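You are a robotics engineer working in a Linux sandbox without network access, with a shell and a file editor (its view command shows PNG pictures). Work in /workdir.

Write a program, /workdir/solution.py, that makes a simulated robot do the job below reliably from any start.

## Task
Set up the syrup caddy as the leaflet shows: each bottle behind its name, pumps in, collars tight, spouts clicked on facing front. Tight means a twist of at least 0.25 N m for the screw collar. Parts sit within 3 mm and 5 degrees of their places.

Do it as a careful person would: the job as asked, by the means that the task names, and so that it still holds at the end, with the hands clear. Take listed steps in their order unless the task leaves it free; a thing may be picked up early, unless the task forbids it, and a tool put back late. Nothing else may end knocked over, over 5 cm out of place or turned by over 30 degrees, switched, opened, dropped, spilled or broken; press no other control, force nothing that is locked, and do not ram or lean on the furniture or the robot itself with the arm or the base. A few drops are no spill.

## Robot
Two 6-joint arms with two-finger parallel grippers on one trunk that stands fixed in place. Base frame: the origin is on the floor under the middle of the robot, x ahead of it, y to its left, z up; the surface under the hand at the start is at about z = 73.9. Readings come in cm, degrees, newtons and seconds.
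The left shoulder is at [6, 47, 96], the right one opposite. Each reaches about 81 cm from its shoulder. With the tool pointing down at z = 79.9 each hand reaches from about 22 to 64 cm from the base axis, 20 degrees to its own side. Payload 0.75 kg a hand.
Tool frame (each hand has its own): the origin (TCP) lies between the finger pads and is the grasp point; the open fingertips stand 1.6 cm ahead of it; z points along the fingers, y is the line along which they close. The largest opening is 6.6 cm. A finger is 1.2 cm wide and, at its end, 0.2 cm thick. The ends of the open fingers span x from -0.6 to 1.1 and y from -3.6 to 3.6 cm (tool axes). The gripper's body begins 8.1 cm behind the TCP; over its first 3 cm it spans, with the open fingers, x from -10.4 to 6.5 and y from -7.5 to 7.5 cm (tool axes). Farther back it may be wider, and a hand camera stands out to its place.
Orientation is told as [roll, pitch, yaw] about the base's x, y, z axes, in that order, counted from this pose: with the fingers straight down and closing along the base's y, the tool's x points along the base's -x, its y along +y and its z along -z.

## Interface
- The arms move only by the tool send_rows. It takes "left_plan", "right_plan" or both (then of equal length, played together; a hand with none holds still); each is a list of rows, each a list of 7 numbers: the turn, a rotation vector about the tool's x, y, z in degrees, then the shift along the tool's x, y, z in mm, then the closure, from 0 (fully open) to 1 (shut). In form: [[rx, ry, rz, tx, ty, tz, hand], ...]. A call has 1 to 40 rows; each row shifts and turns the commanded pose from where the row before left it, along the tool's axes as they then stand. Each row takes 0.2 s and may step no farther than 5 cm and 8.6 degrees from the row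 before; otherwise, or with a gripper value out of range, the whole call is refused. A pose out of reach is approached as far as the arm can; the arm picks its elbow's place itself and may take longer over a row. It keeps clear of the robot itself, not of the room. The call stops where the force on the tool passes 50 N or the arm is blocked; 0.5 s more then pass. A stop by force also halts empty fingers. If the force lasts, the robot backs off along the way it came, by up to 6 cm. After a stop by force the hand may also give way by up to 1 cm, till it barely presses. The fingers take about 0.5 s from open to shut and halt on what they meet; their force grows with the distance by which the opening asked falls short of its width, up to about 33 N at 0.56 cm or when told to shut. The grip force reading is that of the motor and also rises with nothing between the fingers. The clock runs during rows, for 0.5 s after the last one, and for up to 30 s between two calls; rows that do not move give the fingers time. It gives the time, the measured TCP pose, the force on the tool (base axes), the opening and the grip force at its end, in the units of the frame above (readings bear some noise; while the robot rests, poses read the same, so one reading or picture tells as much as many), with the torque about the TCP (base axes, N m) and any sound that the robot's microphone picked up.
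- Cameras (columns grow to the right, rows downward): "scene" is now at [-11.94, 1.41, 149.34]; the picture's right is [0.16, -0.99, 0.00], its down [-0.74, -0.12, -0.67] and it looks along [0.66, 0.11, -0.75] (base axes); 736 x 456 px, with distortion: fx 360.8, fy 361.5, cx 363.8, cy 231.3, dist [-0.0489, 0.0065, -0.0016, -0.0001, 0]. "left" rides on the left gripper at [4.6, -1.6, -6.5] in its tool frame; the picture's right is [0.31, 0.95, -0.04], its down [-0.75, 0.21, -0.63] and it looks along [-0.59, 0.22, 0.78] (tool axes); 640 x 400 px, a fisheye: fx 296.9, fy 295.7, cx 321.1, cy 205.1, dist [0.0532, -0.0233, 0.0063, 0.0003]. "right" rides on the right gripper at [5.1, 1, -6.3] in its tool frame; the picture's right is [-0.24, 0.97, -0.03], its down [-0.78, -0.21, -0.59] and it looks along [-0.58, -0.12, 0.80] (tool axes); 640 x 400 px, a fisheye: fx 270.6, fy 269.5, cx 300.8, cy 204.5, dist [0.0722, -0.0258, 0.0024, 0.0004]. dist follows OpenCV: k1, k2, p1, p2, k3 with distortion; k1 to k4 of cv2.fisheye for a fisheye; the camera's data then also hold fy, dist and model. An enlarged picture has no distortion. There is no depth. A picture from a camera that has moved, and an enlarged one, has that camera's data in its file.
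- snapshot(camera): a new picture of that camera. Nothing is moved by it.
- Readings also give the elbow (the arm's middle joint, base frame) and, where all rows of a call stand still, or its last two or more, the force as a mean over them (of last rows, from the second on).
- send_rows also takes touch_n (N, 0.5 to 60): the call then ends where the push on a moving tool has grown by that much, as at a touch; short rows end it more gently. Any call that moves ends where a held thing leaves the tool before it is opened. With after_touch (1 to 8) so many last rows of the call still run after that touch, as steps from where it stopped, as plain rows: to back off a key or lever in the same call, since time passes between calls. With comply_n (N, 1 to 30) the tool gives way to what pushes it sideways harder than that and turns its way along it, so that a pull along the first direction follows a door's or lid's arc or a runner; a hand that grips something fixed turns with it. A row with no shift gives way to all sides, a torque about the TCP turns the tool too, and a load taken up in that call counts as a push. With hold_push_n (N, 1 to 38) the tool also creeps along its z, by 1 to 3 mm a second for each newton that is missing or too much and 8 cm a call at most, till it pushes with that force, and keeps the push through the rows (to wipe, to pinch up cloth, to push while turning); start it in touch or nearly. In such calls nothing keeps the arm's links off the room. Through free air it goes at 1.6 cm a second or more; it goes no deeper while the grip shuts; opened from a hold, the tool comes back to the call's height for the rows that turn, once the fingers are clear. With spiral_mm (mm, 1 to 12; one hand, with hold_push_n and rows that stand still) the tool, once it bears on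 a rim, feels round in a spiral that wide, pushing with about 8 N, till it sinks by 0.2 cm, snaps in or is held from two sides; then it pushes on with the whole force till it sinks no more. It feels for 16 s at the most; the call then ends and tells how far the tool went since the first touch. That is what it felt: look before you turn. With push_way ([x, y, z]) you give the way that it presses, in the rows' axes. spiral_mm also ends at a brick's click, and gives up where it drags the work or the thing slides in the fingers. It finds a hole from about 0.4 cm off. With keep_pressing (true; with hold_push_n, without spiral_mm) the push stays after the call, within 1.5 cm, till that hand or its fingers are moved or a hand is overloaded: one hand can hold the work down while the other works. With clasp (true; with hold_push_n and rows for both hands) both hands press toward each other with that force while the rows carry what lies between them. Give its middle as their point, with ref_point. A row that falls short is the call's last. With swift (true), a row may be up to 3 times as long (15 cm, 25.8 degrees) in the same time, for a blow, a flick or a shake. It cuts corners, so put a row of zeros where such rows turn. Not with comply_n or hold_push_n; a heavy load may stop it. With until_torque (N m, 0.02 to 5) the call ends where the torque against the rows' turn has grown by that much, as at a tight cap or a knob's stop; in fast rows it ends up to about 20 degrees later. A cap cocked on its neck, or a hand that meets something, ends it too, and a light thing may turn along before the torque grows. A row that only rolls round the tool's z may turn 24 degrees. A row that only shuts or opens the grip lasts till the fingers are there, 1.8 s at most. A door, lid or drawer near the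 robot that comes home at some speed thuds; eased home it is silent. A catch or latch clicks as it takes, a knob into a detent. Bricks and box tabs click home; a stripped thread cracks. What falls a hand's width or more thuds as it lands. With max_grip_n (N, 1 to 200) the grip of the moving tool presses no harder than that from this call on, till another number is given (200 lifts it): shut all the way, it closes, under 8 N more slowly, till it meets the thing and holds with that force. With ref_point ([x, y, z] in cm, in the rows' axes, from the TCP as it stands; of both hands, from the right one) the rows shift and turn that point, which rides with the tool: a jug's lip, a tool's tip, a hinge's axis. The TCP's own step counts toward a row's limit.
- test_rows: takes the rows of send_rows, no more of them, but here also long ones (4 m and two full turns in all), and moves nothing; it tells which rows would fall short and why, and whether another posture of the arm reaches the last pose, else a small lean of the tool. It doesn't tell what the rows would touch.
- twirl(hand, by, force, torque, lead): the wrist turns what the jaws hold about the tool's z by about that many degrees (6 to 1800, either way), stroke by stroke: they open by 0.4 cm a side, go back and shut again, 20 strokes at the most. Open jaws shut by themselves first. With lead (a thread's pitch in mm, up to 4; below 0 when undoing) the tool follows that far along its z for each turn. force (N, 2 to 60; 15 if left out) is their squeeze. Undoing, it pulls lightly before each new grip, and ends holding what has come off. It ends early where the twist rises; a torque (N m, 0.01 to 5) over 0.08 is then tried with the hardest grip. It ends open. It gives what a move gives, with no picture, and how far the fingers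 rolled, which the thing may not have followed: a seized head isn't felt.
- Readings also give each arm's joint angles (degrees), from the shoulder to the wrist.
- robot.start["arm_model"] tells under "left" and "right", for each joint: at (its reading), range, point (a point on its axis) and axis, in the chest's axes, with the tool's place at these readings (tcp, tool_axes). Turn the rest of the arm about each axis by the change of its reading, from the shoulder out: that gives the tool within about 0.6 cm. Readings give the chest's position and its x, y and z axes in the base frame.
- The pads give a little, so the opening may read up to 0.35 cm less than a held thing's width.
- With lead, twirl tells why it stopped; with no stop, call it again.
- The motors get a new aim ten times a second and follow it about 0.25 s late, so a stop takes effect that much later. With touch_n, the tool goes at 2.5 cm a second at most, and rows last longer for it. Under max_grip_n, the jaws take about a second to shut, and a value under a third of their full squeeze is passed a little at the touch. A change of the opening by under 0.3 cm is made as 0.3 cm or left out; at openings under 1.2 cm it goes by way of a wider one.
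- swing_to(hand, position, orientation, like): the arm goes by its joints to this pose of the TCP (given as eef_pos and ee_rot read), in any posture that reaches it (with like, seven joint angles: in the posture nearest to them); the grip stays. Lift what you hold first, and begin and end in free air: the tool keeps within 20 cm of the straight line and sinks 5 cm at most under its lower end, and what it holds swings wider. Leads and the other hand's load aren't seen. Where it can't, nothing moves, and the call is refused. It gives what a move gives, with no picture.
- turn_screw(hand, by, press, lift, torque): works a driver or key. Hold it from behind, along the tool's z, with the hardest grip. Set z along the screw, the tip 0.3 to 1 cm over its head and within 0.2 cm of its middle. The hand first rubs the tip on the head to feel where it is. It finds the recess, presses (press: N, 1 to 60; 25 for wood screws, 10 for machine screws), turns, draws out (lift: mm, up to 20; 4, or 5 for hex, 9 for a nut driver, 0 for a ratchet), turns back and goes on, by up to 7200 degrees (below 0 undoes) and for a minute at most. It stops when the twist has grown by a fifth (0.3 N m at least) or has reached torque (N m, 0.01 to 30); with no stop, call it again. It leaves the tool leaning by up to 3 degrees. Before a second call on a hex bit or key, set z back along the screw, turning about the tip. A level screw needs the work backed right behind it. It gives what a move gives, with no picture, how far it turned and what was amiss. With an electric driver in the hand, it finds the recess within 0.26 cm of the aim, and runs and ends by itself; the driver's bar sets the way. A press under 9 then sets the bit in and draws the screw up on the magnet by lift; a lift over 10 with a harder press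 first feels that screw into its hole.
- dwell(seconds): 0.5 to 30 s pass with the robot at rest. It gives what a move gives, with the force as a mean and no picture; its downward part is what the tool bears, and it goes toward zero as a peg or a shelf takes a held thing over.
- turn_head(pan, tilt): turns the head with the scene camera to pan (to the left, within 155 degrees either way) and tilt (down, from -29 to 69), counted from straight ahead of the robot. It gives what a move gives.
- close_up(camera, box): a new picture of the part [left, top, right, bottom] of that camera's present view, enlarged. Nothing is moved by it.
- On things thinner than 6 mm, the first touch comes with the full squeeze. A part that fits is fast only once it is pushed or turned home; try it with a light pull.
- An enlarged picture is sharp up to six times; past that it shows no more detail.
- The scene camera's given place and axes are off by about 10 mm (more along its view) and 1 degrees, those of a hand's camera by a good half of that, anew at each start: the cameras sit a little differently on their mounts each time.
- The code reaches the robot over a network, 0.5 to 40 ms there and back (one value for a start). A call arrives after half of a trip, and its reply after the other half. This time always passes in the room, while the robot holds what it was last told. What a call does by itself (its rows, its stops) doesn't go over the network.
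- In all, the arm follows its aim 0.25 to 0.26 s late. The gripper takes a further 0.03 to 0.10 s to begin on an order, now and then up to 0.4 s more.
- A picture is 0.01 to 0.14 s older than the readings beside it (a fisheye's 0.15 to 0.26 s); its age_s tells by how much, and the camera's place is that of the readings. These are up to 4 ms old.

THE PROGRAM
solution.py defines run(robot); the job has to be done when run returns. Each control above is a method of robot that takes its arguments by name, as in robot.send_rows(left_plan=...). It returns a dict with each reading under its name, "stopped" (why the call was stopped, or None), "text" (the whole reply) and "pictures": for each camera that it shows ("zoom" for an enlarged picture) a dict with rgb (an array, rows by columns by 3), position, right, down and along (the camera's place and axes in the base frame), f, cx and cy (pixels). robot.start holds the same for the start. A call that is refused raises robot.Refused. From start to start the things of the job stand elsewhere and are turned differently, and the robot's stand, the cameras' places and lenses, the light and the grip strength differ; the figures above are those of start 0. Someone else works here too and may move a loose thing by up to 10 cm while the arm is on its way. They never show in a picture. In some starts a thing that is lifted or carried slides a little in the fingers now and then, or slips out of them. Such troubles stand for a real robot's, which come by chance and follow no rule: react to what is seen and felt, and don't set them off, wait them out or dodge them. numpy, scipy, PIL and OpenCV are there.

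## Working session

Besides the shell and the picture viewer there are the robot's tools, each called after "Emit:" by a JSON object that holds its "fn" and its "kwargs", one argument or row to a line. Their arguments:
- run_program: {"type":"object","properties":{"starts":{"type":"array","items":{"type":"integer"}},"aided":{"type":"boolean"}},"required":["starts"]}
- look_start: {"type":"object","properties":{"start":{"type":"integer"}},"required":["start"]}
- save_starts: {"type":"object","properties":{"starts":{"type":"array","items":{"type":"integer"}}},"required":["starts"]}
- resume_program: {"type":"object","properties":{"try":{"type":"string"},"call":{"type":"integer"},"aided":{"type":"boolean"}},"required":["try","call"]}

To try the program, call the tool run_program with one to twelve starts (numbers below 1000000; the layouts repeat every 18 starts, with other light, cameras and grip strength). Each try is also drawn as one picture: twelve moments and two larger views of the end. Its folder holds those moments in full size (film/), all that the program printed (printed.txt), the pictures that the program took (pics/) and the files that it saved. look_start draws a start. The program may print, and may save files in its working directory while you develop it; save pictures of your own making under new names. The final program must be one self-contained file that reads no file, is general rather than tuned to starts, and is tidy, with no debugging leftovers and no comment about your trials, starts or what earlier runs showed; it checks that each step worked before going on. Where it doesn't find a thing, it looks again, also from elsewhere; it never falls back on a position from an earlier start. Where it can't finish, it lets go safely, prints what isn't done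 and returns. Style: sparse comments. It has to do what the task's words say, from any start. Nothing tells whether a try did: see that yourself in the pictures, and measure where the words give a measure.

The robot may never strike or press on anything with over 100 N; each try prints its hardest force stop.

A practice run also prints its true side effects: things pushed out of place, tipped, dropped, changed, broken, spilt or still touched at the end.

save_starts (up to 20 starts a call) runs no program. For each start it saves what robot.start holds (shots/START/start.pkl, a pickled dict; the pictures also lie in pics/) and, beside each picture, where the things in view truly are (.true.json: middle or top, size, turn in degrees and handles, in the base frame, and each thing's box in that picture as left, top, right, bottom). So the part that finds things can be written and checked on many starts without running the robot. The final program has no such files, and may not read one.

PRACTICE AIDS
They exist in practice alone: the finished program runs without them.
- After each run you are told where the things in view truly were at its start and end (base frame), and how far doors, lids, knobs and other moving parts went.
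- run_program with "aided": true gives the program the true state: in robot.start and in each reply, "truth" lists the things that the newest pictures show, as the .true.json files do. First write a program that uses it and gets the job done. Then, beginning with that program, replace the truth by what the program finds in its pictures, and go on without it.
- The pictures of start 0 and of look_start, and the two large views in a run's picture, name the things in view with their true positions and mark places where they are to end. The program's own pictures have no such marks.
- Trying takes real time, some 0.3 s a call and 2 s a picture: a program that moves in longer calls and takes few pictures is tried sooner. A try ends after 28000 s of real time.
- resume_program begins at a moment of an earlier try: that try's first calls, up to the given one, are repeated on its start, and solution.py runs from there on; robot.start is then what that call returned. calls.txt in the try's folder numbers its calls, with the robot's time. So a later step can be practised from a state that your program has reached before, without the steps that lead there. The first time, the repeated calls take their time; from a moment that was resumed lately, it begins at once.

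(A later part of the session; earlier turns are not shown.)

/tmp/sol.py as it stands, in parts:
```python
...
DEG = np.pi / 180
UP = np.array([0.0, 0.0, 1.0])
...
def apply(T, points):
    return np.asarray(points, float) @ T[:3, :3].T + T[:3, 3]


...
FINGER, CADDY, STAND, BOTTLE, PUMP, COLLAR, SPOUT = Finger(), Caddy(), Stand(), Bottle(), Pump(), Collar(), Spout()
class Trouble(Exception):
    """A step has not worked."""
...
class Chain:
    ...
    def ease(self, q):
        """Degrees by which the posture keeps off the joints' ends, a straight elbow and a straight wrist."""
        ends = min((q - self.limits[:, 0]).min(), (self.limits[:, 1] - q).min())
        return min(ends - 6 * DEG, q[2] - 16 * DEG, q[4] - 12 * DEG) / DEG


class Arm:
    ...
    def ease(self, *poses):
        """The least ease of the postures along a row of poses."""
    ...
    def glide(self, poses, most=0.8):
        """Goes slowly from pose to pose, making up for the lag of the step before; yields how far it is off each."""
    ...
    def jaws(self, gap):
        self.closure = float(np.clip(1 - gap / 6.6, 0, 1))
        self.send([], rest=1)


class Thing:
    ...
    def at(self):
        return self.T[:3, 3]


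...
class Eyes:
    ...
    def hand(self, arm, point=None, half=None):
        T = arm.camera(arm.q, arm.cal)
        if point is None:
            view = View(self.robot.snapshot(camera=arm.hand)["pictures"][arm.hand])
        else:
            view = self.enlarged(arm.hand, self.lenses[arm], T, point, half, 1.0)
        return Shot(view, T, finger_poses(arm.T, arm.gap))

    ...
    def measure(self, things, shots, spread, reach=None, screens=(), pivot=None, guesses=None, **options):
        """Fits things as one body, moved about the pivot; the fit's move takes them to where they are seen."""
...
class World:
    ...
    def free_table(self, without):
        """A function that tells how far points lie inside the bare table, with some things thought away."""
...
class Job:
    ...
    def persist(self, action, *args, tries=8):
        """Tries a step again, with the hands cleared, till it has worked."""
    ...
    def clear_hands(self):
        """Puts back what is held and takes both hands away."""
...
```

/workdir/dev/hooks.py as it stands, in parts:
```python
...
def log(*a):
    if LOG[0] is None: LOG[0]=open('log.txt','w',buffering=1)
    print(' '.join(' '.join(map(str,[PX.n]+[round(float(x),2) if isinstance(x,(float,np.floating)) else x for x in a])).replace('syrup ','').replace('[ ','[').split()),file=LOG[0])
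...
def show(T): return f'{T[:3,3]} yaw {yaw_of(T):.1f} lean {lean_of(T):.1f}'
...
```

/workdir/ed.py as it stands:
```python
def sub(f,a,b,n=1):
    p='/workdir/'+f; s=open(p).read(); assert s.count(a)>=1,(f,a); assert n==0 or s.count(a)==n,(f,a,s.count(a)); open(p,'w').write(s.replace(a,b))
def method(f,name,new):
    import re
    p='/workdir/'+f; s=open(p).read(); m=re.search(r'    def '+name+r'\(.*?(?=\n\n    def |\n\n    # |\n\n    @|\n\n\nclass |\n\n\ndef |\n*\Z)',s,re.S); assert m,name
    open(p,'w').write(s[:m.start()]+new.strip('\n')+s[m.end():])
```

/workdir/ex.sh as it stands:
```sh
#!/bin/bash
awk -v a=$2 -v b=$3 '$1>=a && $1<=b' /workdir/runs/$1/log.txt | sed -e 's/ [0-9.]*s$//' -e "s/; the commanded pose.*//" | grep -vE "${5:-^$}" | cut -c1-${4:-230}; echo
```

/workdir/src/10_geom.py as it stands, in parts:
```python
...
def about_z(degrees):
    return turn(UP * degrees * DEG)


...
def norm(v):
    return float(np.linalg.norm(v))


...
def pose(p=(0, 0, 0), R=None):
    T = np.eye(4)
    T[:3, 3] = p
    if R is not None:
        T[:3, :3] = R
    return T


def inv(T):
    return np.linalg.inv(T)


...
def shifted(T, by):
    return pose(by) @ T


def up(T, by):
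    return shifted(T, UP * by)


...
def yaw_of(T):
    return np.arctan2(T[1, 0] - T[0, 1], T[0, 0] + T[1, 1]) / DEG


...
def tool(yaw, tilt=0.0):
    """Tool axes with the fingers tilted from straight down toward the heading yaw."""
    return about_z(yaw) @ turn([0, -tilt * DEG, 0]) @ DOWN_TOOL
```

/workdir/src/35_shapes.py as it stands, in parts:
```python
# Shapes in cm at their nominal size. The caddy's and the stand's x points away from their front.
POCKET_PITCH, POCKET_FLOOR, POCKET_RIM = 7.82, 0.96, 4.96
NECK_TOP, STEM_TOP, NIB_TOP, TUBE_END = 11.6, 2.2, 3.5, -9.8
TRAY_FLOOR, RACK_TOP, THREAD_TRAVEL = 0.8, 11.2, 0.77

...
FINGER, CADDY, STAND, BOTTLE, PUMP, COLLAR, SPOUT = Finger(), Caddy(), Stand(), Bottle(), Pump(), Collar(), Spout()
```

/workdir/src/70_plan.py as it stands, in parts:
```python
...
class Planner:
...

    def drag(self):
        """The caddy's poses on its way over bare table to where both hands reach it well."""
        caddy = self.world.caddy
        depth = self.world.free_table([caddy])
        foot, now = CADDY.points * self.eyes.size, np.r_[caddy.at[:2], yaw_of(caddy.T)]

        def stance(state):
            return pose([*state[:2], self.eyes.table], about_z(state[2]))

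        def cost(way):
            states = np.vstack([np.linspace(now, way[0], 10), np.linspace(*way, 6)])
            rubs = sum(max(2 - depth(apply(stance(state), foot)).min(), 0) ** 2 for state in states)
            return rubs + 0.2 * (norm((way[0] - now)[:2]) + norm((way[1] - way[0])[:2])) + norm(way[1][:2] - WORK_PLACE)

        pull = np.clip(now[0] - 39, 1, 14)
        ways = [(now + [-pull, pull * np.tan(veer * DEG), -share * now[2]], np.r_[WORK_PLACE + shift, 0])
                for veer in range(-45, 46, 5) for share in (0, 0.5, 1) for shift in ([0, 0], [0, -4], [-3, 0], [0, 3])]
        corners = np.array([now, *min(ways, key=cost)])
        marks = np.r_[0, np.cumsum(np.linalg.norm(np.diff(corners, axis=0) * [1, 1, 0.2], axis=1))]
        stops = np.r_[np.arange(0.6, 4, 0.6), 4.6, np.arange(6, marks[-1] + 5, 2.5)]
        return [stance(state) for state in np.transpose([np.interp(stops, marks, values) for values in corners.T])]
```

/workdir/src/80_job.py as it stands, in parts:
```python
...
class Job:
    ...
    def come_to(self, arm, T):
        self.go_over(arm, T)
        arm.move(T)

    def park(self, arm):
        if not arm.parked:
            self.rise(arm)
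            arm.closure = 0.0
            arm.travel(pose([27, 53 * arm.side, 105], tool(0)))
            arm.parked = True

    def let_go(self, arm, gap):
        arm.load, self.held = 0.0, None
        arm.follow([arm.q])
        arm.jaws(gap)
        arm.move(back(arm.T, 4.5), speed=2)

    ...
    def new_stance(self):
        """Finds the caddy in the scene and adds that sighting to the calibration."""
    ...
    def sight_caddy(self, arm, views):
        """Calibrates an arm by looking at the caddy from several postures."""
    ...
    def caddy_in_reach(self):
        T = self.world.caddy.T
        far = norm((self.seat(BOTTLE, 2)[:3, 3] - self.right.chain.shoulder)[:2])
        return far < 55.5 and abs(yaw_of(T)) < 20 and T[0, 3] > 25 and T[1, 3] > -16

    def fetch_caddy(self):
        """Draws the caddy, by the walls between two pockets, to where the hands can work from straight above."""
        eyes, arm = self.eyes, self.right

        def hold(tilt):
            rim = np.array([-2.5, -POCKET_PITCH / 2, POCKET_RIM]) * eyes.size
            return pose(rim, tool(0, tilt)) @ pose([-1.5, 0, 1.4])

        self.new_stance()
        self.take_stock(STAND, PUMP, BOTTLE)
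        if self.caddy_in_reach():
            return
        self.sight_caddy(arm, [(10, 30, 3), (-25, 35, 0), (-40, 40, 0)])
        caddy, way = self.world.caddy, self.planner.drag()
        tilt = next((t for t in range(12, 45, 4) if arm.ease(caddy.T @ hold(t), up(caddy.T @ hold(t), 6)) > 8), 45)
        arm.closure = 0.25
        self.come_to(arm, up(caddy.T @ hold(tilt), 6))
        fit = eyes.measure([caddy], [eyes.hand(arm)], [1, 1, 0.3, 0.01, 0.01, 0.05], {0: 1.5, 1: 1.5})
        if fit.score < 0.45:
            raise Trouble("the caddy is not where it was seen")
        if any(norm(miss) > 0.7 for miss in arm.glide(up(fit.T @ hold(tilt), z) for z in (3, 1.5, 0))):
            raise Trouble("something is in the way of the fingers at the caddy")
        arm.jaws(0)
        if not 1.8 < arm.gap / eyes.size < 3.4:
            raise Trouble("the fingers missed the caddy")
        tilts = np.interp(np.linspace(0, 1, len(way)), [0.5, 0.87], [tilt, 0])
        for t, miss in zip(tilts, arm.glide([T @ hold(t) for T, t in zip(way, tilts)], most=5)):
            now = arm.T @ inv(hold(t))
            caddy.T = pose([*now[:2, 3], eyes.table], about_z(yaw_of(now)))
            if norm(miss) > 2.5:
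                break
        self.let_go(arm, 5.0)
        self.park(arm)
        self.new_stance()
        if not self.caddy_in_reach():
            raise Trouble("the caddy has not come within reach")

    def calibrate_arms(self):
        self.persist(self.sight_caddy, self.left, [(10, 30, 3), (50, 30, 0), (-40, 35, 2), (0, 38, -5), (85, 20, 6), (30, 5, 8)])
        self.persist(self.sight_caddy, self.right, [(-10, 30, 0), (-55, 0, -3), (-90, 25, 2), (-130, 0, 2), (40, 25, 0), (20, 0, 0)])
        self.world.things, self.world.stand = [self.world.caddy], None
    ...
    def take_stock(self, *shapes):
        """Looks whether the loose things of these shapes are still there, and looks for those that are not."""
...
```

```bash
cd /workdir && cat > t.py <<'EOF'
from ed import *
method('src/80_job.py','fetch_caddy','''
    def fetch_caddy(self):
        """Brings the caddy to where the hands can work from straight above."""
        self.new_stance()
        self.take_stock(STAND, PUMP, BOTTLE)
        for _ in range(3):
            if not self.caddy_in_reach():
                self.draw_caddy()
                self.new_stance()
        if not self.caddy_in_reach():
            raise Trouble("the caddy has not come within reach")

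    def draw_caddy(self):
        """Draws the caddy all the way by the double wall on its right, or else a little nearer by any wall within reach."""
        eyes, caddy, sighted = self.eyes, self.world.caddy, []
        arm, wall, tilt = self.planner.caddy_grip()
        while arm not in sighted:
            self.sight_caddy(arm, [(10, 30, 3), (-25, 35, 0), (-40, 40, 0)])
            sighted.append(arm)
            arm, wall, tilt = self.planner.caddy_grip()
        hold, way = functools.partial(self.planner.caddy_hold, arm, wall), self.planner.drag()
        tilts = np.interp(np.linspace(0, 1, len(way)), [0.5, 0.87], [tilt, 0])
        if (arm, wall) != (self.right, DOUBLE_WALL):
            tilts = [tilt for T in way if norm(T[:3, 3] - caddy.at) < 12]
        arm.closure = 0.25
        self.come_to(arm, up(caddy.T @ hold(tilt), 6))
        fit = eyes.measure([caddy], [eyes.hand(arm)], [1, 1, 0.3, 0.01, 0.01, 0.05], {0: 1.5, 1: 1.5})
        if fit.score < 0.45:
            raise Trouble("the caddy is not where it was seen")
        if any(norm(miss) > 0.7 for miss in arm.glide(up(fit.T @ hold(tilt), z) for z in (3, 1.5, 0))):
            raise Trouble("something is in the way of the fingers at the caddy")
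        arm.jaws(0)
        if wall == DOUBLE_WALL and not 1.8 < arm.gap / eyes.size < 3.4:
            raise Trouble("the fingers missed the caddy")
        for t, miss in zip(tilts, arm.glide([T @ hold(t) for T, t in zip(way, tilts)], most=5)):
            now = arm.T @ inv(hold(t))
            caddy.T = pose([*now[:2, 3], eyes.table], about_z(yaw_of(now)))
            if norm(miss) > 2.5:
                break
        self.let_go(arm, 5.0)
        self.park(arm)
''')
sub('src/70_plan.py','''    def drag(self):
''','''    def caddy_hold(self, arm, wall, tilt):
        rim = np.array([-2.5, arm.side * wall, POCKET_RIM]) * self.eyes.size
        return pose(rim, tool(0, tilt)) @ pose([-1.5, 0, 1.4])

    def caddy_grip(self):
        """The arm, the wall on its side and the tool's tilt for drawing the caddy."""
        caddy = self.world.caddy

        def worth(arm, wall, tilt):
            T = caddy.T @ self.caddy_hold(arm, wall, tilt)
            room = min(self.room(shifted(T, [-d, 0, 0]), 5, [caddy]) for d in (0, 4, 8))
            return min(arm.ease(T, up(T, 6)) / 8, room + 0.3, 1) - 0.25 * (arm.side > 0) - 0.3 * (wall == END_WALL) - tilt / 1000

        return max(itertools.product(self.eyes.arms, (DOUBLE_WALL, END_WALL), range(12, 49, 4)), key=lambda grip: worth(*grip))

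    def drag(self):
''')
sub('src/35_shapes.py','''POCKET_PITCH, POCKET_FLOOR, POCKET_RIM = 7.82, 0.96, 4.96
''','''POCKET_PITCH, POCKET_FLOOR, POCKET_RIM = 7.82, 0.96, 4.96
DOUBLE_WALL, END_WALL = POCKET_PITCH / 2, POCKET_PITCH + 3
''')
EOF
python t.py; cat mk.sh; grep -n "fetch_caddy" dev/*.py | cut -c1-200; sed -n '/^def shifted/,/^$/p' src/10_geom.py; sed -n '/def distances/,/^$/p;/def free_table/,/^$/p' src/60_world.py
```

```text
#!/bin/bash
cd /workdir; for f in src/[1-8]*.py dev/hooks.py "$@"; do cat $f; echo; echo; done > solution.py; python -c "exec(compile(open('solution.py').read(),'solution.py','exec'))"
dev/hooks.py:93:for n_ in('fetch_caddy','sight_caddy','take','put_on','set_down','tighten','face_front','search_by_hand'): traced(Job,n_,before=lambda s,*a:[x for x in a if isinstance(x,int)])
def shifted(T, by):
    return pose(by) @ T

    def distances(self, points, but=()):
        """How far each point lies from the nearest thing or the table."""
        size = self.eyes.size
        least = points[:, 2] - self.eyes.table
        for thing in self.things:
            local = apply(inv(thing.T), points) / size
            near = np.abs(local).max(1) < np.abs(thing.shape.points).max() + 4
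            if thing not in but and near.any():
                found = [solid.distance(local[near]) * size for solid in thing.shape.solids]
                least[near] = np.min(found + [least[near]], 0)
        return least

    def free_table(self, without):
        """A function that tells how far points lie inside the bare table, with some things thought away."""
        shot, table = self.eyes.scene(), self.eyes.table
        cells = lattice([20, -50, table], [70, 50, table], 0.5)
        bare = ~self.toned(shot, shot.colour(cells), ANY)
        for thing in without:
            local = inv(thing.T @ scaled(self.eyes.size))
            bare |= hidden(thing.shape.solids, apply(local, shot.T[:3, 3]), apply(local, cells), 0.8)
        bare = cv2.medianBlur(bare.reshape(101, 201).astype(np.uint8), 3)
        depth = 0.5 * (cv2.distanceTransform(bare, cv2.DIST_L2, 5) - cv2.distanceTransform(1 - bare, cv2.DIST_L2, 5))
        return lambda points: depth[tuple(np.rint(np.clip((points[:, :2] - [20, -50]) * 2, 0, [100, 200])).astype(int).T)]
```

```bash
cd /workdir && cat > dev/s4.py <<'EOF'
def main(robot):
    job=Job(robot); n=int(os.getcwd().split('_start')[-1].split('_')[0]); rng=np.random.default_rng(n)
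    job.persist(job.open_eyes,tries=2); job.new_stance(); job.take_stock(STAND,PUMP,BOTTLE)
    P=job.planner; arm=job.right
    def away():
        caddy=job.world.caddy; depth=job.world.free_table([caddy]); foot=CADDY.points*job.eyes.size; best=[]
        for _ in range(60):
            veer=rng.uniform(-25,35); dy=rng.uniform(-12,12); way=[]
            for d in np.r_[np.arange(0.6,4,0.6),np.arange(4.6,11.6,1)]:
                T=pose([caddy.at[0]+d*np.cos(veer*DEG),caddy.at[1]+d*np.sin(veer*DEG),job.eyes.table],about_z(yaw_of(caddy.T)+dy*d/10))
                H=T@P.caddy_hold(arm,END_WALL,44)
                if arm.ease(H)<2 or depth(apply(T,foot)).min()<0.3: break
                way.append(T)
            best.append((len(way)+veer/15,way))
        return max(best,key=lambda b:b[0])[1]
    P.drag=away; P.caddy_grip=lambda:(arm,END_WALL,44)
    try: job.draw_caddy()
    except Trouble as t: log('PRINT push',t)
    job.clear_hands(); del P.drag,P.caddy_grip
    grip=P.caddy_grip
    def cg():
        g=grip(); log('PRINT grip',g[0].hand,g[1:],show(job.world.caddy.T)); return g
    P.caddy_grip=cg
    try: job.persist(job.fetch_caddy,tries=4)
    except Trouble as t: log('GAVE UP',t)
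    job.clear_hands(); log('PRINT end',show(job.world.caddy.T))
EOF
./mk.sh dev/s4.py
```

```text
(no output)
```

Emit:
{"fn": "run_program", "kwargs": {
  "starts": [318,324,328,330,332,326],
  "aided": true
}}

```text
start 318: the program ran to its end; ended at 225 s after 138 calls; force stops 0; side effects: none; picture: runs/047_start318/film.png
truly, at the start (base frame, cm): syrup caddy middle [53.5, -2.8, 77.1], turned -88.0 degrees; palm sugar syrup bottle middle [52.5, 25.5, 81.0], turned 106.0 degrees; syrup pump middle [65.2, -23.3, 82.4], turned -116.0 degrees; melon syrup bottle middle [49.5, 30.9, 81.0], turned 15.0 degrees; syrup pump middle [64.4, -29.0, 82.4], turned 19.0 degrees; rose syrup bottle middle [52.3, 16.9, 81.0], turned -146.0 degrees; syrup pump middle [63.5, -34.6, 82.4], turned -85.0 degrees; screw collar middle [60.0, -21.6, 76.3], turned 113.0 degrees; pump spout middle [53.1, -18.6, 76.7], turned 155.0 degrees; screw collar middle [58.5, -26.8, 76.3], turned -41.0 degrees; pump spout middle [52.2, -26.2, 76.7], turned 74.0 degrees; screw collar middle [57.6, -34.6, 76.3], turned 123.0 degrees; pump spout middle [52.5, -31.4, 76.7], turned 90.0 degrees; bottle board middle [51.6, 25.2, 75.3], turned -75.0 degrees; pump stand middle [58.2, -28.0, 80.1], turned -99.0 degrees
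truly, at the end (base frame, cm): syrup caddy middle [30.9, -8.1, 77.1], turned -90.0 degrees; palm sugar syrup bottle middle [52.5, 25.5, 81.0], turned 106.0 degrees; syrup pump middle [65.2, -23.3, 82.4], turned -116.0 degrees; melon syrup bottle middle [49.5, 30.9, 81.0], turned 15.0 degrees; syrup pump middle [64.4, -29.0, 82.4], turned 19.0 degrees; rose syrup bottle middle [52.3, 16.9, 81.0], turned -146.0 degrees; syrup pump middle [63.5, -34.6, 82.4], turned -85.0 degrees; screw collar middle [60.0, -21.6, 76.3], turned 113.0 degrees; pump spout middle [53.1, -18.6, 76.7], turned 155.0 degrees; screw collar middle [58.5, -26.8, 76.3], turned -41.0 degrees; pump spout middle [52.2, -26.2, 76.7], turned 74.0 degrees; screw collar middle [57.6, -34.6, 76.3], turned 123.0 degrees; pump spout middle [52.5, -31.4, 76.7], turned 90.0 degrees; napkin middle [45.9, 51.2, 76.7], its own corners [[46.2, 49.4, 74.8], [51.0, 42.5, 75.8], [48.8, 40.6, 74.8], [34.4, 58.6, 74.8]], 31% lying open

start 324: the program ran to its end; ended at 203 s after 128 calls; force stops 1, the hardest at 56 N; side effects: none; picture: runs/047_start324/film.png
truly, at the start (base frame, cm): syrup caddy middle [51.6, -4.4, 76.5], turned -90.0 degrees; melon syrup bottle middle [49.7, 23.1, 80.9], turned -85.0 degrees; syrup pump middle [60.3, -24.0, 82.4], turned 9.0 degrees; rose syrup bottle middle [52.0, 15.7, 80.9], turned 84.0 degrees; syrup pump middle [61.4, -30.4, 82.4], turned -93.0 degrees; palm sugar syrup bottle middle [49.8, 31.8, 80.9], turned 54.0 degrees; syrup pump middle [62.4, -36.7, 82.4], turned -59.0 degrees; screw collar middle [55.1, -26.0, 75.6], turned -57.0 degrees; pump spout middle [47.2, -27.7, 76.1], turned -94.0 degrees; screw collar middle [55.2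, -32.9, 75.6], turned 162.0 degrees; pump spout middle [47.6, -31.8, 76.1], turned 105.0 degrees; screw collar middle [56.9, -38.8, 75.6], turned 49.0 degrees; pump spout middle [47.1, -39.8, 76.1], turned 30.0 degrees; pump stand middle [54.4, -31.5, 79.8], turned -80.0 degrees; bottle board middle [51.5, 23.9, 74.5], turned -78.0 degrees
truly, at the end (base frame, cm): syrup caddy middle [30.6, -7.7, 76.5], turned -92.0 degrees; melon syrup bottle middle [49.7, 23.1, 80.9], turned -85.0 degrees; syrup pump middle [61.9, -23.8, 82.4], turned 5.0 degrees; rose syrup bottle middle [52.0, 15.7, 80.9], turned 84.0 degrees; syrup pump middle [62.6, -30.2, 82.4], turned -97.0 degrees; palm sugar syrup bottle middle [49.8, 31.8, 80.9], turned 54.0 degrees; syrup pump middle [63.2, -36.5, 82.4], turned -63.0 degrees; screw collar middle [56.5, -25.3, 75.6], turned -61.0 degrees; pump spout middle [48.5, -26.5, 76.1], turned -98.0 degrees; screw collar middle [56.2, -32.2, 75.6], turned 158.0 degrees; pump spout middle [48.6, -30.7, 76.1], turned 101.0 degrees; screw collar middle [57.5, -38.2, 75.6], turned 44.0 degrees; pump spout middle [47.6, -38.6, 76.1], turned 26.0 degrees; napkin middle [47.8, 49.6, 75.8], its own corners [[48.1, 47.8, 73.9], [52.5, 40.6, 74.9], [50.2, 38.9, 73.9], [36.7, 57.6, 73.9]], 31% lying open

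start 328: the program ran to its end; ended at 200 s after 118 calls; force stops 0; side effects: none; picture: runs/047_start328/film.png
truly, at the start (base frame, cm): syrup caddy middle [49.5, -3.0, 75.6], turned -100.0 degrees; palm sugar syrup bottle middle [52.3, 23.7, 79.8], turned 30.0 degrees; syrup pump middle [55.8, -24.3, 81.4], turned 95.0 degrees; melon syrup bottle middle [50.4, 31.1, 79.8], turned 92.0 degrees; syrup pump middle [57.7, -30.2, 81.4], turned -4.0 degrees; rose syrup bottle middle [55.1, 16.7, 79.8], turned 22.0 degrees; syrup pump middle [59.7, -36.1, 81.4], turned -102.0 degrees; screw collar middle [50.7, -25.1, 74.8], turned 158.0 degrees; pump spout middle [43.9, -27.7, 75.2], turned 116.0 degrees; screw collar middle [53.2, -31.5, 74.8], turned -129.0 degrees; pump spout middle [45.9, -33.3, 75.2], turned 154.0 degrees; screw collar middle [54.6, -40.0, 74.8], turned 21.0 degrees; pump spout middle [47.3, -40.3, 75.2], turned 70.0 degrees; bottle board middle [52.9, 23.9, 73.6], turned -80.0 degrees; pump stand middle [51.2, -32.4, 78.9], turned -72.0 degrees
truly, at the end (base frame, cm): syrup caddy middle [31.2, -8.2, 75.6], turned -93.0 degrees; palm sugar syrup bottle middle [52.3, 23.7, 79.8], turned 30.0 degrees; syrup pump middle [55.8, -24.3, 81.4], turned 95.0 degrees; melon syrup bottle middle [50.4, 31.1, 79.8], turned 92.0 degrees; syrup pump middle [57.7, -30.2, 81.4], turned -4.0 degrees; rose syrup bottle middle [55.1, 16.7, 79.8], turned 22.0 degrees; syrup pump middle [59.7, -36.1, 81.4], turned -102.0 degrees; screw collar middle [50.7, -25.1, 74.8], turned 158.0 degrees; pump spout middle [43.9, -27.7, 75.2], turned 116.0 degrees; screw collar middle [53.2, -31.5, 74.8], turned -129.0 degrees; pump spout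 middle [45.9, -33.3, 75.2], turned 154.0 degrees; screw collar middle [54.6, -40.0, 74.8], turned 21.0 degrees; pump spout middle [47.3, -40.3, 75.2], turned 70.0 degrees; napkin middle [49.0, 49.6, 75.0], its own corners [[49.2, 47.7, 73.1], [53.1, 40.3, 74.1], [50.7, 38.8, 73.1], [38.5, 58.2, 73.1]], 31% lying open; pump stand middle [51.2, -32.4, 78.9], turned -72.0 degrees

start 330: the program ran to its end; ended at 153 s after 99 calls; force stops 0; side effects: none; picture: runs/047_start330/film.png
truly, at the start (base frame, cm): syrup caddy middle [56.1, -9.1, 77.4], turned -72.0 degrees; palm sugar syrup bottle middle [52.9, 10.4, 81.6], turned -51.0 degrees; syrup pump middle [59.7, -28.3, 83.1], turned -44.0 degrees; rose syrup bottle middle [49.2, 25.9, 81.6], turned -124.0 degrees; syrup pump middle [61.4, -34.2, 83.1], turned -172.0 degrees; melon syrup bottle middle [50.8, 18.2, 81.6], turned -147.0 degrees; syrup pump middle [63.2, -40.2, 83.1], turned -47.0 degrees; screw collar middle [54.1, -27.7, 76.5], turned 46.0 degrees; pump spout middle [47.2, -31.9, 76.9], turned 94.0 degrees; screw collar middle [56.0, -34.9, 76.5], turned 76.0 degrees; pump spout middle [47.7, -38.7, 76.9], turned -136.0 degrees; screw collar middle [56.4, -43.0, 76.5], turned 146.0 degrees; pump spout middle [49.7, -45.7, 76.9], turned 141.0 degrees; pump stand middle [54.9, -36.1, 80.6], turned -74.0 degrees; bottle board middle [50.8, 18.2, 75.4], turned -78.0 degrees
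truly, at the end (base frame, cm): syrup caddy middle [30.2, -7.5, 77.4], turned -90.0 degrees; palm sugar syrup bottle middle [52.9, 10.4, 81.6], turned -51.0 degrees; syrup pump middle [59.7, -28.3, 83.1], turned -44.0 degrees; rose syrup bottle middle [49.2, 25.9, 81.6], turned -124.0 degrees; syrup pump middle [61.4, -34.2, 83.1], turned -172.0 degrees; melon syrup bottle middle [50.8, 18.2, 81.6], turned -147.0 degrees; syrup pump middle [63.2, -40.2, 83.1], turned -47.0 degrees; screw collar middle [54.1, -27.7, 76.5], turned 46.0 degrees; pump spout middle [47.2, -31.9, 76.9], turned 94.0 degrees; screw collar middle [56.0, -34.9, 76.5], turned 76.0 degrees; pump spout middle [47.7, -38.7, 76.9], turned -136.0 degrees; screw collar middle [56.4, -43.0, 76.5], turned 146.0 degrees; pump spout middle [49.7, -45.7, 76.9], turned 141.0 degrees; napkin middle [49.3, 45.0, 76.7], its own corners [[49.5, 43.2, 74.8], [53.7, 35.9, 75.9], [51.4, 34.3, 74.8], [38.5, 53.3, 74.8]], 31% lying open; pump stand middle [54.9, -36.1, 80.6], turned -74.0 degrees

start 332: the program ran to its end; ended at 252 s after 147 calls; force stops 0; side effects: none; picture: runs/047_start332/film.png
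truly, at the start (base frame, cm): syrup caddy middle [58.8, -5.4, 76.3], turned -90.0 degrees; palm sugar syrup bottle middle [56.2, 24.3, 80.4], turned 105.0 degrees; syrup pump middle [63.8, -24.7, 81.8], turned 104.0 degrees; rose syrup bottle middle [55.3, 31.9, 80.4], turned -157.0 degrees; syrup pump middle [63.7, -30.5, 81.8], turned 161.0 degrees; melon syrup bottle middle [53.1, 16.0, 80.4], turned 168.0 degrees; syrup pump middle [63.6, -36.4, 81.8], turned -95.0 degrees; screw collar middle [55.2, -23.3, 75.5], turned 113.0 degrees; pump spout middle [49.9, -25.1, 76.0], turned 145.0 degrees; screw collar middle [57.9, -29.4, 75.5], turned 72.0 degrees; pump spout middle [51.4, -30.3, 76.0], turned -43.0 degrees; screw collar middle [55.9, -34.7, 75.5], turned -33.0 degrees; pump spout middle [50.5, -36.8, 76.0], turned 8.0 degrees; pump stand middle [57.3, -30.4, 79.4], turned -91.0 degrees; bottle board middle [54.9, 24.7, 74.5], turned -100.0 degrees
truly, at the end (base frame, cm): syrup caddy middle [68.3, -6.6, 76.3], turned -93.0 degrees; palm sugar syrup bottle middle [56.2, 24.3, 80.4], turned 105.0 degrees; syrup pump middle [64.1, -25.2, 81.8], turned 103.0 degrees; rose syrup bottle middle [55.3, 31.9, 80.4], turned -157.0 degrees; syrup pump middle [63.8, -31.1, 81.8], turned 160.0 degrees; melon syrup bottle middle [53.1, 16.0, 80.4], turned 168.0 degrees; syrup pump middle [63.5, -36.9, 81.8], turned -97.0 degrees; screw collar middle [55.4, -23.6, 75.5], turned 111.0 degrees; pump spout middle [50.1, -25.2, 76.0], turned 144.0 degrees; screw collar middle [58.1, -29.7, 75.5], turned 70.0 degrees; pump spout middle [51.5, -30.4, 76.0], turned -44.0 degrees; screw collar middle [56.0, -34.9, 75.5], turned -34.0 degrees; pump spout middle [50.5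, -37.0, 76.0], turned 7.0 degrees; napkin middle [48.7, 50.0, 75.9], its own corners [[49.0, 48.2, 74.0], [53.6, 41.1, 75.0], [51.4, 39.4, 74.0], [37.5, 57.7, 74.0]], 31% lying open

start 326: the program ran to its end; ended at 196 s after 127 calls; force stops 0; side effects: none; picture: runs/047_start326/film.png
truly, at the start (base frame, cm): syrup caddy middle [48.8, -7.4, 75.7], turned -106.0 degrees; palm sugar syrup bottle middle [51.9, 12.8, 80.0], turned 100.0 degrees; syrup pump middle [57.4, -28.0, 81.5], turned 144.0 degrees; melon syrup bottle middle [58.5, 27.3, 80.0], turned -56.0 degrees; syrup pump middle [58.7, -34.2, 81.5], turned -100.0 degrees; rose syrup bottle middle [54.1, 20.0, 80.0], turned 170.0 degrees; syrup pump middle [60.1, -40.4, 81.5], turned -2.0 degrees; screw collar middle [48.8, -30.1, 74.8], turned 121.0 degrees; pump spout middle [42.9, -31.0, 75.2], turned 161.0 degrees; screw collar middle [52.5, -36.9, 74.8], turned -170.0 degrees; pump spout middle [44.9, -37.0, 75.2], turned 147.0 degrees; screw collar middle [54.4, -42.4, 74.8], turned -61.0 degrees; pump spout middle [44.7, -44.9, 75.2], turned -129.0 degrees; pump stand middle [51.9, -35.7, 79.0], turned -78.0 degrees; bottle board middle [54.9, 19.7, 73.6], turned -108.0 degrees
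truly, at the end (base frame, cm): syrup caddy middle [31.8, -8.0, 75.7], turned -92.0 degrees; palm sugar syrup bottle middle [51.9, 12.8, 80.0], turned 100.0 degrees; syrup pump middle [57.4, -28.0, 81.5], turned 144.0 degrees; melon syrup bottle middle [58.5, 27.3, 80.0], turned -56.0 degrees; syrup pump middle [58.7, -34.2, 81.5], turned -100.0 degrees; rose syrup bottle middle [54.1, 20.0, 80.0], turned 170.0 degrees; syrup pump middle [60.1, -40.4, 81.5], turned -2.0 degrees; screw collar middle [48.8, -30.1, 74.8], turned 121.0 degrees; pump spout middle [42.9, -31.0, 75.2], turned 161.0 degrees; screw collar middle [52.5, -36.9, 74.8], turned -170.0 degrees; pump spout middle [44.9, -37.0, 75.2], turned 147.0 degrees; screw collar middle [54.4, -42.4, 74.8], turned -61.0 degrees; pump spout middle [44.7, -44.9, 75.2], turned -129.0 degrees; napkin middle [48.5, 45.5, 75.0], its own corners [[48.7, 43.7, 73.1], [52.8, 36.3, 74.1], [50.4, 34.7, 73.1], [37.9, 54.0, 73.1]], 31% lying open; pump stand middle [51.9, -35.7, 79.0], turned -78.0 degrees
```

```bash
cd /workdir && for s in 318 324 326 328 330 332; do echo == $s; grep -E "PRINT|GAVE|new_stance|STOP|Trace" runs/047_start$s/log.txt | sed -e 's/see new_stance.*| true/true/' | cut -c1-150 | uniq -f1; done; grep glide runs/047_start318/log.txt | cut -c1-250
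```

```text
== 318
13 true [53.5 -2.8 74.7] yaw 2 tilt 0 0.2s
43 PRINT push the caddy is not where it was seen
47 true [59. 0.1 74.7] yaw 3 tilt 0 0.2s
51 PRINT grip right (10.82, 36) [58.61 0.28 74.75] yaw 3.1 lean 0.0
66 PRINT grip right (10.82, 36) [58.69 0.19 74.66] yaw 3.2 lean 0.0
92 true [49.1 -2.8 74.7] yaw -3 tilt 0 0.2s
92 PRINT grip right (3.91, 12) [48.88 -2.69 74.66] yaw -3.2 lean 0.0
107 PRINT grip right (3.91, 12) [48.93 -2.61 74.59] yaw -3.2 lean 0.0
138 true [30.9 -8.1 74.7] yaw 0 tilt 0 0.2s
138 PRINT end [30.64 -7.91 74.58] yaw -0.1 lean 0.0
== 324
13 true [51.6 -4.4 73.9] yaw 0 tilt 0 0.2s
67 true [61.7 -2.6 73.9] yaw 10 tilt 0 0.2s
75 PRINT grip right (3.91, 48) [61.21 -2.52 74.2 ] yaw 9.7 lean 0.0
90 PRINT grip right (3.91, 48) [61.69 -2.42 73.97] yaw 9.9 lean 0.0
119 PRINT fetch_caddy: the right arm was stopped: stopped in row 5 (right hand): the force on the tool passed its limit at 56 N (the readings are from
126 true [30.6 -7.7 73.9] yaw -2 tilt 0 0.2s
128 PRINT end [30.78 -7.48 73.94] yaw -1.6 lean 0.0
== 326
13 true [48.8 -7.4 73. ] yaw -16 tilt 0 0.3s
67 true [57. -8. 73.] yaw 6 tilt 0 0.2s
78 PRINT grip right (3.91, 20) [56.92 -8.02 73.39] yaw 6.5 lean 0.0
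93 PRINT grip right (3.91, 20) [57. -8.05 73.38] yaw 6.5 lean 0.0
127 true [31.8 -8. 73. ] yaw -2 tilt 0 0.3s
127 PRINT end [32.04 -8.15 73.36] yaw -1.5 lean 0.0
== 328
13 true [49.5 -3. 73. ] yaw -10 tilt 0 0.2s
67 true [57.9 -1.4 73. ] yaw 11 tilt 0 0.2s
69 PRINT grip right (3.91, 48) [57.59 -1.93 73.67] yaw 9.9 lean 0.0
84 PRINT grip right (3.91, 48) [58.04 -1.81 73.38] yaw 10.2 lean 0.0
118 true [31.2 -8.2 73. ] yaw -3 tilt 0 0.2s
118 PRINT end [31.27 -8.42 73.37] yaw -3.4 lean 0.0
== 330
13 true [56.1 -9.1 74.8] yaw 18 tilt 0 0.2s
43 PRINT push the right arm cannot reach [59. -20. 83.]
47 true [56.1 -9.1 74.8] yaw 18 tilt 0 0.2s
51 PRINT grip right (3.91, 16) [56.15 -9.08 74.73] yaw 17.5 lean 0.0
66 PRINT grip right (3.91, 16) [56. -9.07 74.98] yaw 17.5 lean 0.0
99 true [30.2 -7.5 74.8] yaw 0 tilt 0 0.2s
99 PRINT end [30.04 -7.46 74.98] yaw 0.4 lean 0.0
== 332
13 true [58.8 -5.4 73.9] yaw 0 tilt 0 0.2s
66 true [68.3 -6.6 73.9] yaw -3 tilt 0 0.2s
70 PRINT grip right (3.91, 12) [69.13 -7.49 74.3 ] yaw -3.6 lean 0.0
82 PRINT grip right (3.91, 12) [69.12 -7.56 74.3 ] yaw -3.7 lean 0.0
85 PRINT fetch_caddy: the right arm cannot reach [68. -11. 84.]
88 true [68.3 -6.6 73.9] yaw -3 tilt 0 0.2s
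90 PRINT grip right (3.91, 12) [69.17 -7.59 74.32] yaw -3.7 lean 0.0
102 PRINT grip right (3.91, 12) [68.99 -7.59 74.43] yaw -3.7 lean 0.0
105 PRINT fetch_caddy: the right arm cannot reach [68. -11. 84.]
108 true [68.3 -6.6 73.9] yaw -3 tilt 0 0.2s
110 PRINT grip right (3.91, 12) [68.99 -7.61 74.44] yaw -3.8 lean 0.0
122 PRINT grip right (3.91, 12) [69.14 -7.61 74.26] yaw -3.8 lean 0.0
125 PRINT fetch_caddy: the right arm cannot reach [68. -11. 84.]
128 true [68.3 -6.6 73.9] yaw -3 tilt 0 0.2s
130 PRINT grip right (3.91, 12) [69.06 -7.63 74.27] yaw -3.8 lean 0.0
142 PRINT grip right (3.91, 12) [69.02 -7.66 74.35] yaw -3.8 lean 0.0
145 PRINT fetch_caddy: the right arm cannot reach [68. -11. 84.]
147 GAVE UP the right arm cannot reach [68. -11. 84.]
147 PRINT end [69.02 -7.66 74.35] yaw -3.8 lean 0.0
74 glide [[-4 -2 -16] [5 8 29] [6 13 9]]
85 glide [[14 -1 15] [24 -12 17] [28 -16 15] [24 -29 17] [24 -33 16] [30 -29 16] [37 -26 18] [28 -16 13] [-11 -5 2] [1 5 -3]]
115 glide [[12 -3 4] [-2 -12 20] [11 11 -17]]
131 glide [[49 -13 -15] [23 -52 -15] [62 -60 -11] [21 -53 -11] [2 0 -13] [-1 2 -13] [-18 10 -12] [3 1 -11] [-10 -7 -8] [-3 8 -4] [-40 40 3] [-32 38 11] [-30 1 14] [18 16 16] [7 9 17]]
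```

```bash
cd /workdir && ./ex.sh 047_start324 40 126 260 "calibrate|sight_caddy"; grep -h "glide" runs/046_start332/log.txt | head -2 | cut -c1-300
```

```text
43 see draw_caddy caddy 1 [43] sc 0.69 seen 0.22 x [0.17 -0.05 -0.06] [0.1 0. -0.2] [51.46 -4.28 74.16] yaw 0.4 lean 0.1 | true [51.6 -4.4 73.9] yaw 0 tilt 0
46 glide [[7 -7 16] [-12 19 -2] [-1 -10 -3]]
47 jaws 0 0.52
60 glide [[-12 -6 -14] [-16 2 -11] [-38 11 -13] [-12 32 -13] [-24 23 -11] [-8 11 -13] [2 -5 -12] [1 -13 -14] [-11 -19 -14] [8 -18 -15] [-6 -14 -14] [-9 -1 -15] [-20 10 -13]]
62 jaws 5.0 4.98
66 FETCH_CADDY
67 see new_stance caddy 1 [67] sc 0.78 seen 1.00 x [-0.43 -0.08 0.09] [-0. -0. 0.8] [61.16 -2.54 74.3 ] yaw 9.7 lean 0.0 | true [61.7 -2.6 73.9] yaw 10 tilt 0
69 refresh 7 lost [('stand', array([53.96, -29.42, 74.01])), ('pump', array([60.29, -28.16, 85.74])), ('pump', array([61.32, -34.2 , 85.73])), ('pump', array([59.2 , -22.1 , 85.76]))]
71 confirm stand True [55.22 -30.18 74.2 ] yaw 5.3 lean 0.2 71
71 scan stand 1 of 1 rests 1 pic 70
73 confirm pump True [61.64 -29.41 86.2 ] yaw -0.0 lean 1.3 | true [62.6 -30.2 85.86] yaw -97 tilt 0 73
74 confirm pump True [61.15 -23.27 86.15] yaw -0.0 lean 0.7 | true [61.9 -23.8 85.86] yaw 5 tilt 0 74
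75 confirm pump True [62.18 -35.59 86.21] yaw -0.0 lean 1.4 | true [63.2 -36.5 85.86] yaw -63 tilt 0 75
75 scan pump 3 of 3 rests 1 pic 72
75 PRINT grip right (3.91, 48) [61.21 -2.52 74.2 ] yaw 9.7 lean 0.0
75 SIGHT_CADDY
90 see look caddy 1 [90] sc 0.79 seen 1.00 x [-0. 0.01 0. ] [0. 0. -0.] [61.69 -2.41 73.97] yaw 9.8 lean 0.0 | true [61.7 -2.6 73.9] yaw 10 tilt 0
90 PRINT grip right (3.91, 48) [61.69 -2.42 73.97] yaw 9.9 lean 0.0
91 drag [48.43 -4.76 73.97] yaw 5.2 lean 0.0 [31. -8. 73.97] yaw 0.0 lean 0.0
95 see draw_caddy caddy 1 [95] sc 0.62 seen 0.31 x [0.02 -0.02 -0.1 ] [0. 0. 0.3] [61.71 -2.44 73.87] yaw 10.2 lean 0.0 | true [61.7 -2.6 73.9] yaw 10 tilt 0
98 glide [[-9 -7 -13] [1 16 21] [-4 -7 -17]]
99 jaws 0 2.76
118 send_rows {'stopped': 'stopped in row 5 (right hand): the force on the tool passed its limit at 56 N (the readings are from after the stop)
119 glide [[12 -27 -27] [19 -39 -27] [33 -37 -26] [12 -33 -27] [1 -22 -25] [-6 -10 -26] [-6 4 -24] [-28 14 -23] [-21 8 -20] [-8 -5 -18] [11 -20 -1] [-4 7 27] [14 31 56] [20 36 82] [47 44 104] [75 49 118] [127 62 129] [56 53 130]]
119 PRINT fetch_caddy: the right arm was stopped: stopped in row 5 (right hand): the force on the tool passed its limit at 56 N (the readings are from after the stop)
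121 jaws 4.37 4.37
125 FETCH_CADDY
126 see new_stance caddy 1 [126] sc 0.77 seen 1.00 x [-1.09 -0.16 -0.11] [-0.1 -0.3 -0.6] [30.87 -7.51 73.86] yaw -1.6 lean 0.3 | true [30.6 -7.7 73.9] yaw -2 tilt 0

46 glide [[11 -5 16] [-2 15 12] [1 -13 -2]]
66 glide [[31 -27 3] [29 -39 2] [26 -37 4] [17 -29 2] [8 -16 2] [-6 1 4] [-6 16 5] [2 9 4] [-18 5 1] [14 -17 0] [8 12 28] [19 29 51] [21 32 72] [36 37 90] [61 38 97] [106 46 77] [4 20 68] [42 25 67] [41 26 64]]
```

```bash
cd /workdir && cat > t.py <<'EOF'
from ed import *
sub('src/80_job.py','''        if (arm, wall) != (self.right, DOUBLE_WALL):
''','''        if (arm, wall) != (self.right, DOUBLE_WALL) or tilt > 28:
''')
sub('src/80_job.py','''"""Draws the caddy all the way by the double wall on its right, or else a little nearer by any wall within reach."""''','''"""Draws the caddy all the way by the double wall on its right; from far off, only nearer, by any wall within reach."""''')
EOF
python t.py; cat > dev/s5.py <<'EOF'
def main(robot):
    job=Job(robot); P=job.planner; grip=P.caddy_grip; n=[0]
    def cg():
        n[0]+=1
        if n[0]<=2: job.eyes.arms=[job.left]
        g=grip(); job.eyes.arms=job.arms; T=job.world.caddy.T@P.caddy_hold(*g); log('PRINT grip',g[0].hand,g[1:],show(job.world.caddy.T),'room',P.room(T,5,[job.world.caddy])); return g
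    P.caddy_grip=cg
    job.persist(job.open_eyes,tries=2)
    try: job.persist(job.fetch_caddy,tries=4)
    except Trouble as t: log('GAVE UP',t)
    job.clear_hands(); log('PRINT end',show(job.world.caddy.T))
EOF
./mk.sh dev/s5.py
```

```text
(no output)
```

Emit:
{"fn": "run_program", "kwargs": {
  "starts": [318,328,332],
  "aided": true
}}

```text
start 318: the program ran to its end; ended at 172 s after 107 calls; force stops 0; side effects: none; picture: runs/048_start318/film.png
truly, at the start (base frame, cm): syrup caddy middle [53.5, -2.8, 77.1], turned -88.0 degrees; palm sugar syrup bottle middle [52.5, 25.5, 81.0], turned 106.0 degrees; syrup pump middle [65.2, -23.3, 82.4], turned -116.0 degrees; melon syrup bottle middle [49.5, 30.9, 81.0], turned 15.0 degrees; syrup pump middle [64.4, -29.0, 82.4], turned 19.0 degrees; rose syrup bottle middle [52.3, 16.9, 81.0], turned -146.0 degrees; syrup pump middle [63.5, -34.6, 82.4], turned -85.0 degrees; screw collar middle [60.0, -21.6, 76.3], turned 113.0 degrees; pump spout middle [53.1, -18.6, 76.7], turned 155.0 degrees; screw collar middle [58.5, -26.8, 76.3], turned -41.0 degrees; pump spout middle [52.2, -26.2, 76.7], turned 74.0 degrees; screw collar middle [57.6, -34.6, 76.3], turned 123.0 degrees; pump spout middle [52.5, -31.4, 76.7], turned 90.0 degrees; bottle board middle [51.6, 25.2, 75.3], turned -75.0 degrees; pump stand middle [58.2, -28.0, 80.1], turned -99.0 degrees
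truly, at the end (base frame, cm): syrup caddy middle [31.3, -8.1, 77.1], turned -90.0 degrees; palm sugar syrup bottle middle [52.5, 25.5, 81.0], turned 106.0 degrees; syrup pump middle [65.2, -23.3, 82.4], turned -116.0 degrees; melon syrup bottle middle [49.5, 30.9, 81.0], turned 15.0 degrees; syrup pump middle [64.4, -29.0, 82.4], turned 19.0 degrees; rose syrup bottle middle [52.3, 16.9, 81.0], turned -146.0 degrees; syrup pump middle [63.5, -34.6, 82.4], turned -85.0 degrees; screw collar middle [60.0, -21.6, 76.3], turned 113.0 degrees; pump spout middle [53.1, -18.6, 76.7], turned 155.0 degrees; screw collar middle [58.5, -26.8, 76.3], turned -41.0 degrees; pump spout middle [52.2, -26.2, 76.7], turned 74.0 degrees; screw collar middle [57.6, -34.6, 76.3], turned 123.0 degrees; pump spout middle [52.5, -31.4, 76.7], turned 90.0 degrees; napkin middle [45.9, 51.2, 76.7], its own corners [[46.2, 49.4, 74.8], [51.0, 42.5, 75.8], [48.8, 40.6, 74.8], [34.4, 58.6, 74.8]], 31% lying open

start 328: the program ran to its end; ended at 172 s after 106 calls; force stops 0; side effects: none; picture: runs/048_start328/film.png
truly, at the start (base frame, cm): syrup caddy middle [49.5, -3.0, 75.6], turned -100.0 degrees; palm sugar syrup bottle middle [52.3, 23.7, 79.8], turned 30.0 degrees; syrup pump middle [55.8, -24.3, 81.4], turned 95.0 degrees; melon syrup bottle middle [50.4, 31.1, 79.8], turned 92.0 degrees; syrup pump middle [57.7, -30.2, 81.4], turned -4.0 degrees; rose syrup bottle middle [55.1, 16.7, 79.8], turned 22.0 degrees; syrup pump middle [59.7, -36.1, 81.4], turned -102.0 degrees; screw collar middle [50.7, -25.1, 74.8], turned 158.0 degrees; pump spout middle [43.9, -27.7, 75.2], turned 116.0 degrees; screw collar middle [53.2, -31.5, 74.8], turned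 -129.0 degrees; pump spout middle [45.9, -33.3, 75.2], turned 154.0 degrees; screw collar middle [54.6, -40.0, 74.8], turned 21.0 degrees; pump spout middle [47.3, -40.3, 75.2], turned 70.0 degrees; bottle board middle [52.9, 23.9, 73.6], turned -80.0 degrees; pump stand middle [51.2, -32.4, 78.9], turned -72.0 degrees
truly, at the end (base frame, cm): syrup caddy middle [31.2, -7.5, 75.6], turned -93.0 degrees; palm sugar syrup bottle middle [52.3, 23.7, 79.8], turned 30.0 degrees; syrup pump middle [55.8, -24.3, 81.4], turned 95.0 degrees; melon syrup bottle middle [50.4, 31.1, 79.8], turned 92.0 degrees; syrup pump middle [57.7, -30.2, 81.4], turned -4.0 degrees; rose syrup bottle middle [55.1, 16.7, 79.8], turned 22.0 degrees; syrup pump middle [59.7, -36.1, 81.4], turned -102.0 degrees; screw collar middle [50.7, -25.1, 74.8], turned 158.0 degrees; pump spout middle [43.9, -27.7, 75.2], turned 116.0 degrees; screw collar middle [53.2, -31.5, 74.8], turned -129.0 degrees; pump spout middle [45.9, -33.3, 75.2], turned 154.0 degrees; screw collar middle [54.6, -40.0, 74.8], turned 21.0 degrees; pump spout middle [47.3, -40.3, 75.2], turned 70.0 degrees; napkin middle [49.0, 49.6, 75.0], its own corners [[49.2, 47.7, 73.1], [53.1, 40.3, 74.1], [50.7, 38.8, 73.1], [38.5, 58.2, 73.1]], 31% lying open; pump stand middle [51.2, -32.4, 78.9], turned -72.0 degrees

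start 332: the program ran to its end; ended at 173 s after 117 calls; force stops 0; side effects: none; picture: runs/048_start332/film.png
truly, at the start (base frame, cm): syrup caddy middle [58.8, -5.4, 76.3], turned -90.0 degrees; palm sugar syrup bottle middle [56.2, 24.3, 80.4], turned 105.0 degrees; syrup pump middle [63.8, -24.7, 81.8], turned 104.0 degrees; rose syrup bottle middle [55.3, 31.9, 80.4], turned -157.0 degrees; syrup pump middle [63.7, -30.5, 81.8], turned 161.0 degrees; melon syrup bottle middle [53.1, 16.0, 80.4], turned 168.0 degrees; syrup pump middle [63.6, -36.4, 81.8], turned -95.0 degrees; screw collar middle [55.2, -23.3, 75.5], turned 113.0 degrees; pump spout middle [49.9, -25.1, 76.0], turned 145.0 degrees; screw collar middle [57.9, -29.4, 75.5], turned 72.0 degrees; pump spout middle [51.4, -30.3, 76.0], turned -43.0 degrees; screw collar middle [55.9, -34.7, 75.5], turned -33.0 degrees; pump spout middle [50.5, -36.8, 76.0], turned 8.0 degrees; pump stand middle [57.3, -30.4, 79.4], turned -91.0 degrees; bottle board middle [54.9, 24.7, 74.5], turned -100.0 degrees
truly, at the end (base frame, cm): syrup caddy middle [29.7, -7.7, 76.3], turned -90.0 degrees; palm sugar syrup bottle middle [56.2, 24.3, 80.4], turned 105.0 degrees; syrup pump middle [63.8, -24.7, 81.8], turned 104.0 degrees; rose syrup bottle middle [55.3, 31.9, 80.4], turned -157.0 degrees; syrup pump middle [63.7, -30.5, 81.8], turned 161.0 degrees; melon syrup bottle middle [53.1, 16.0, 80.4], turned 168.0 degrees; syrup pump middle [63.6, -36.4, 81.8], turned -95.0 degrees; screw collar middle [55.2, -23.3, 75.5], turned 113.0 degrees; pump spout middle [49.9, -25.1, 76.0], turned 145.0 degrees; screw collar middle [57.9, -29.4, 75.5], turned 72.0 degrees; pump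 spout middle [51.4, -30.3, 76.0], turned -43.0 degrees; screw collar middle [55.9, -34.7, 75.5], turned -33.0 degrees; pump spout middle [50.5, -36.8, 76.0], turned 8.0 degrees; napkin middle [48.7, 50.0, 75.9], its own corners [[49.0, 48.2, 74.0], [53.6, 41.1, 75.0], [51.4, 39.4, 74.0], [37.5, 57.7, 74.0]], 31% lying open
```

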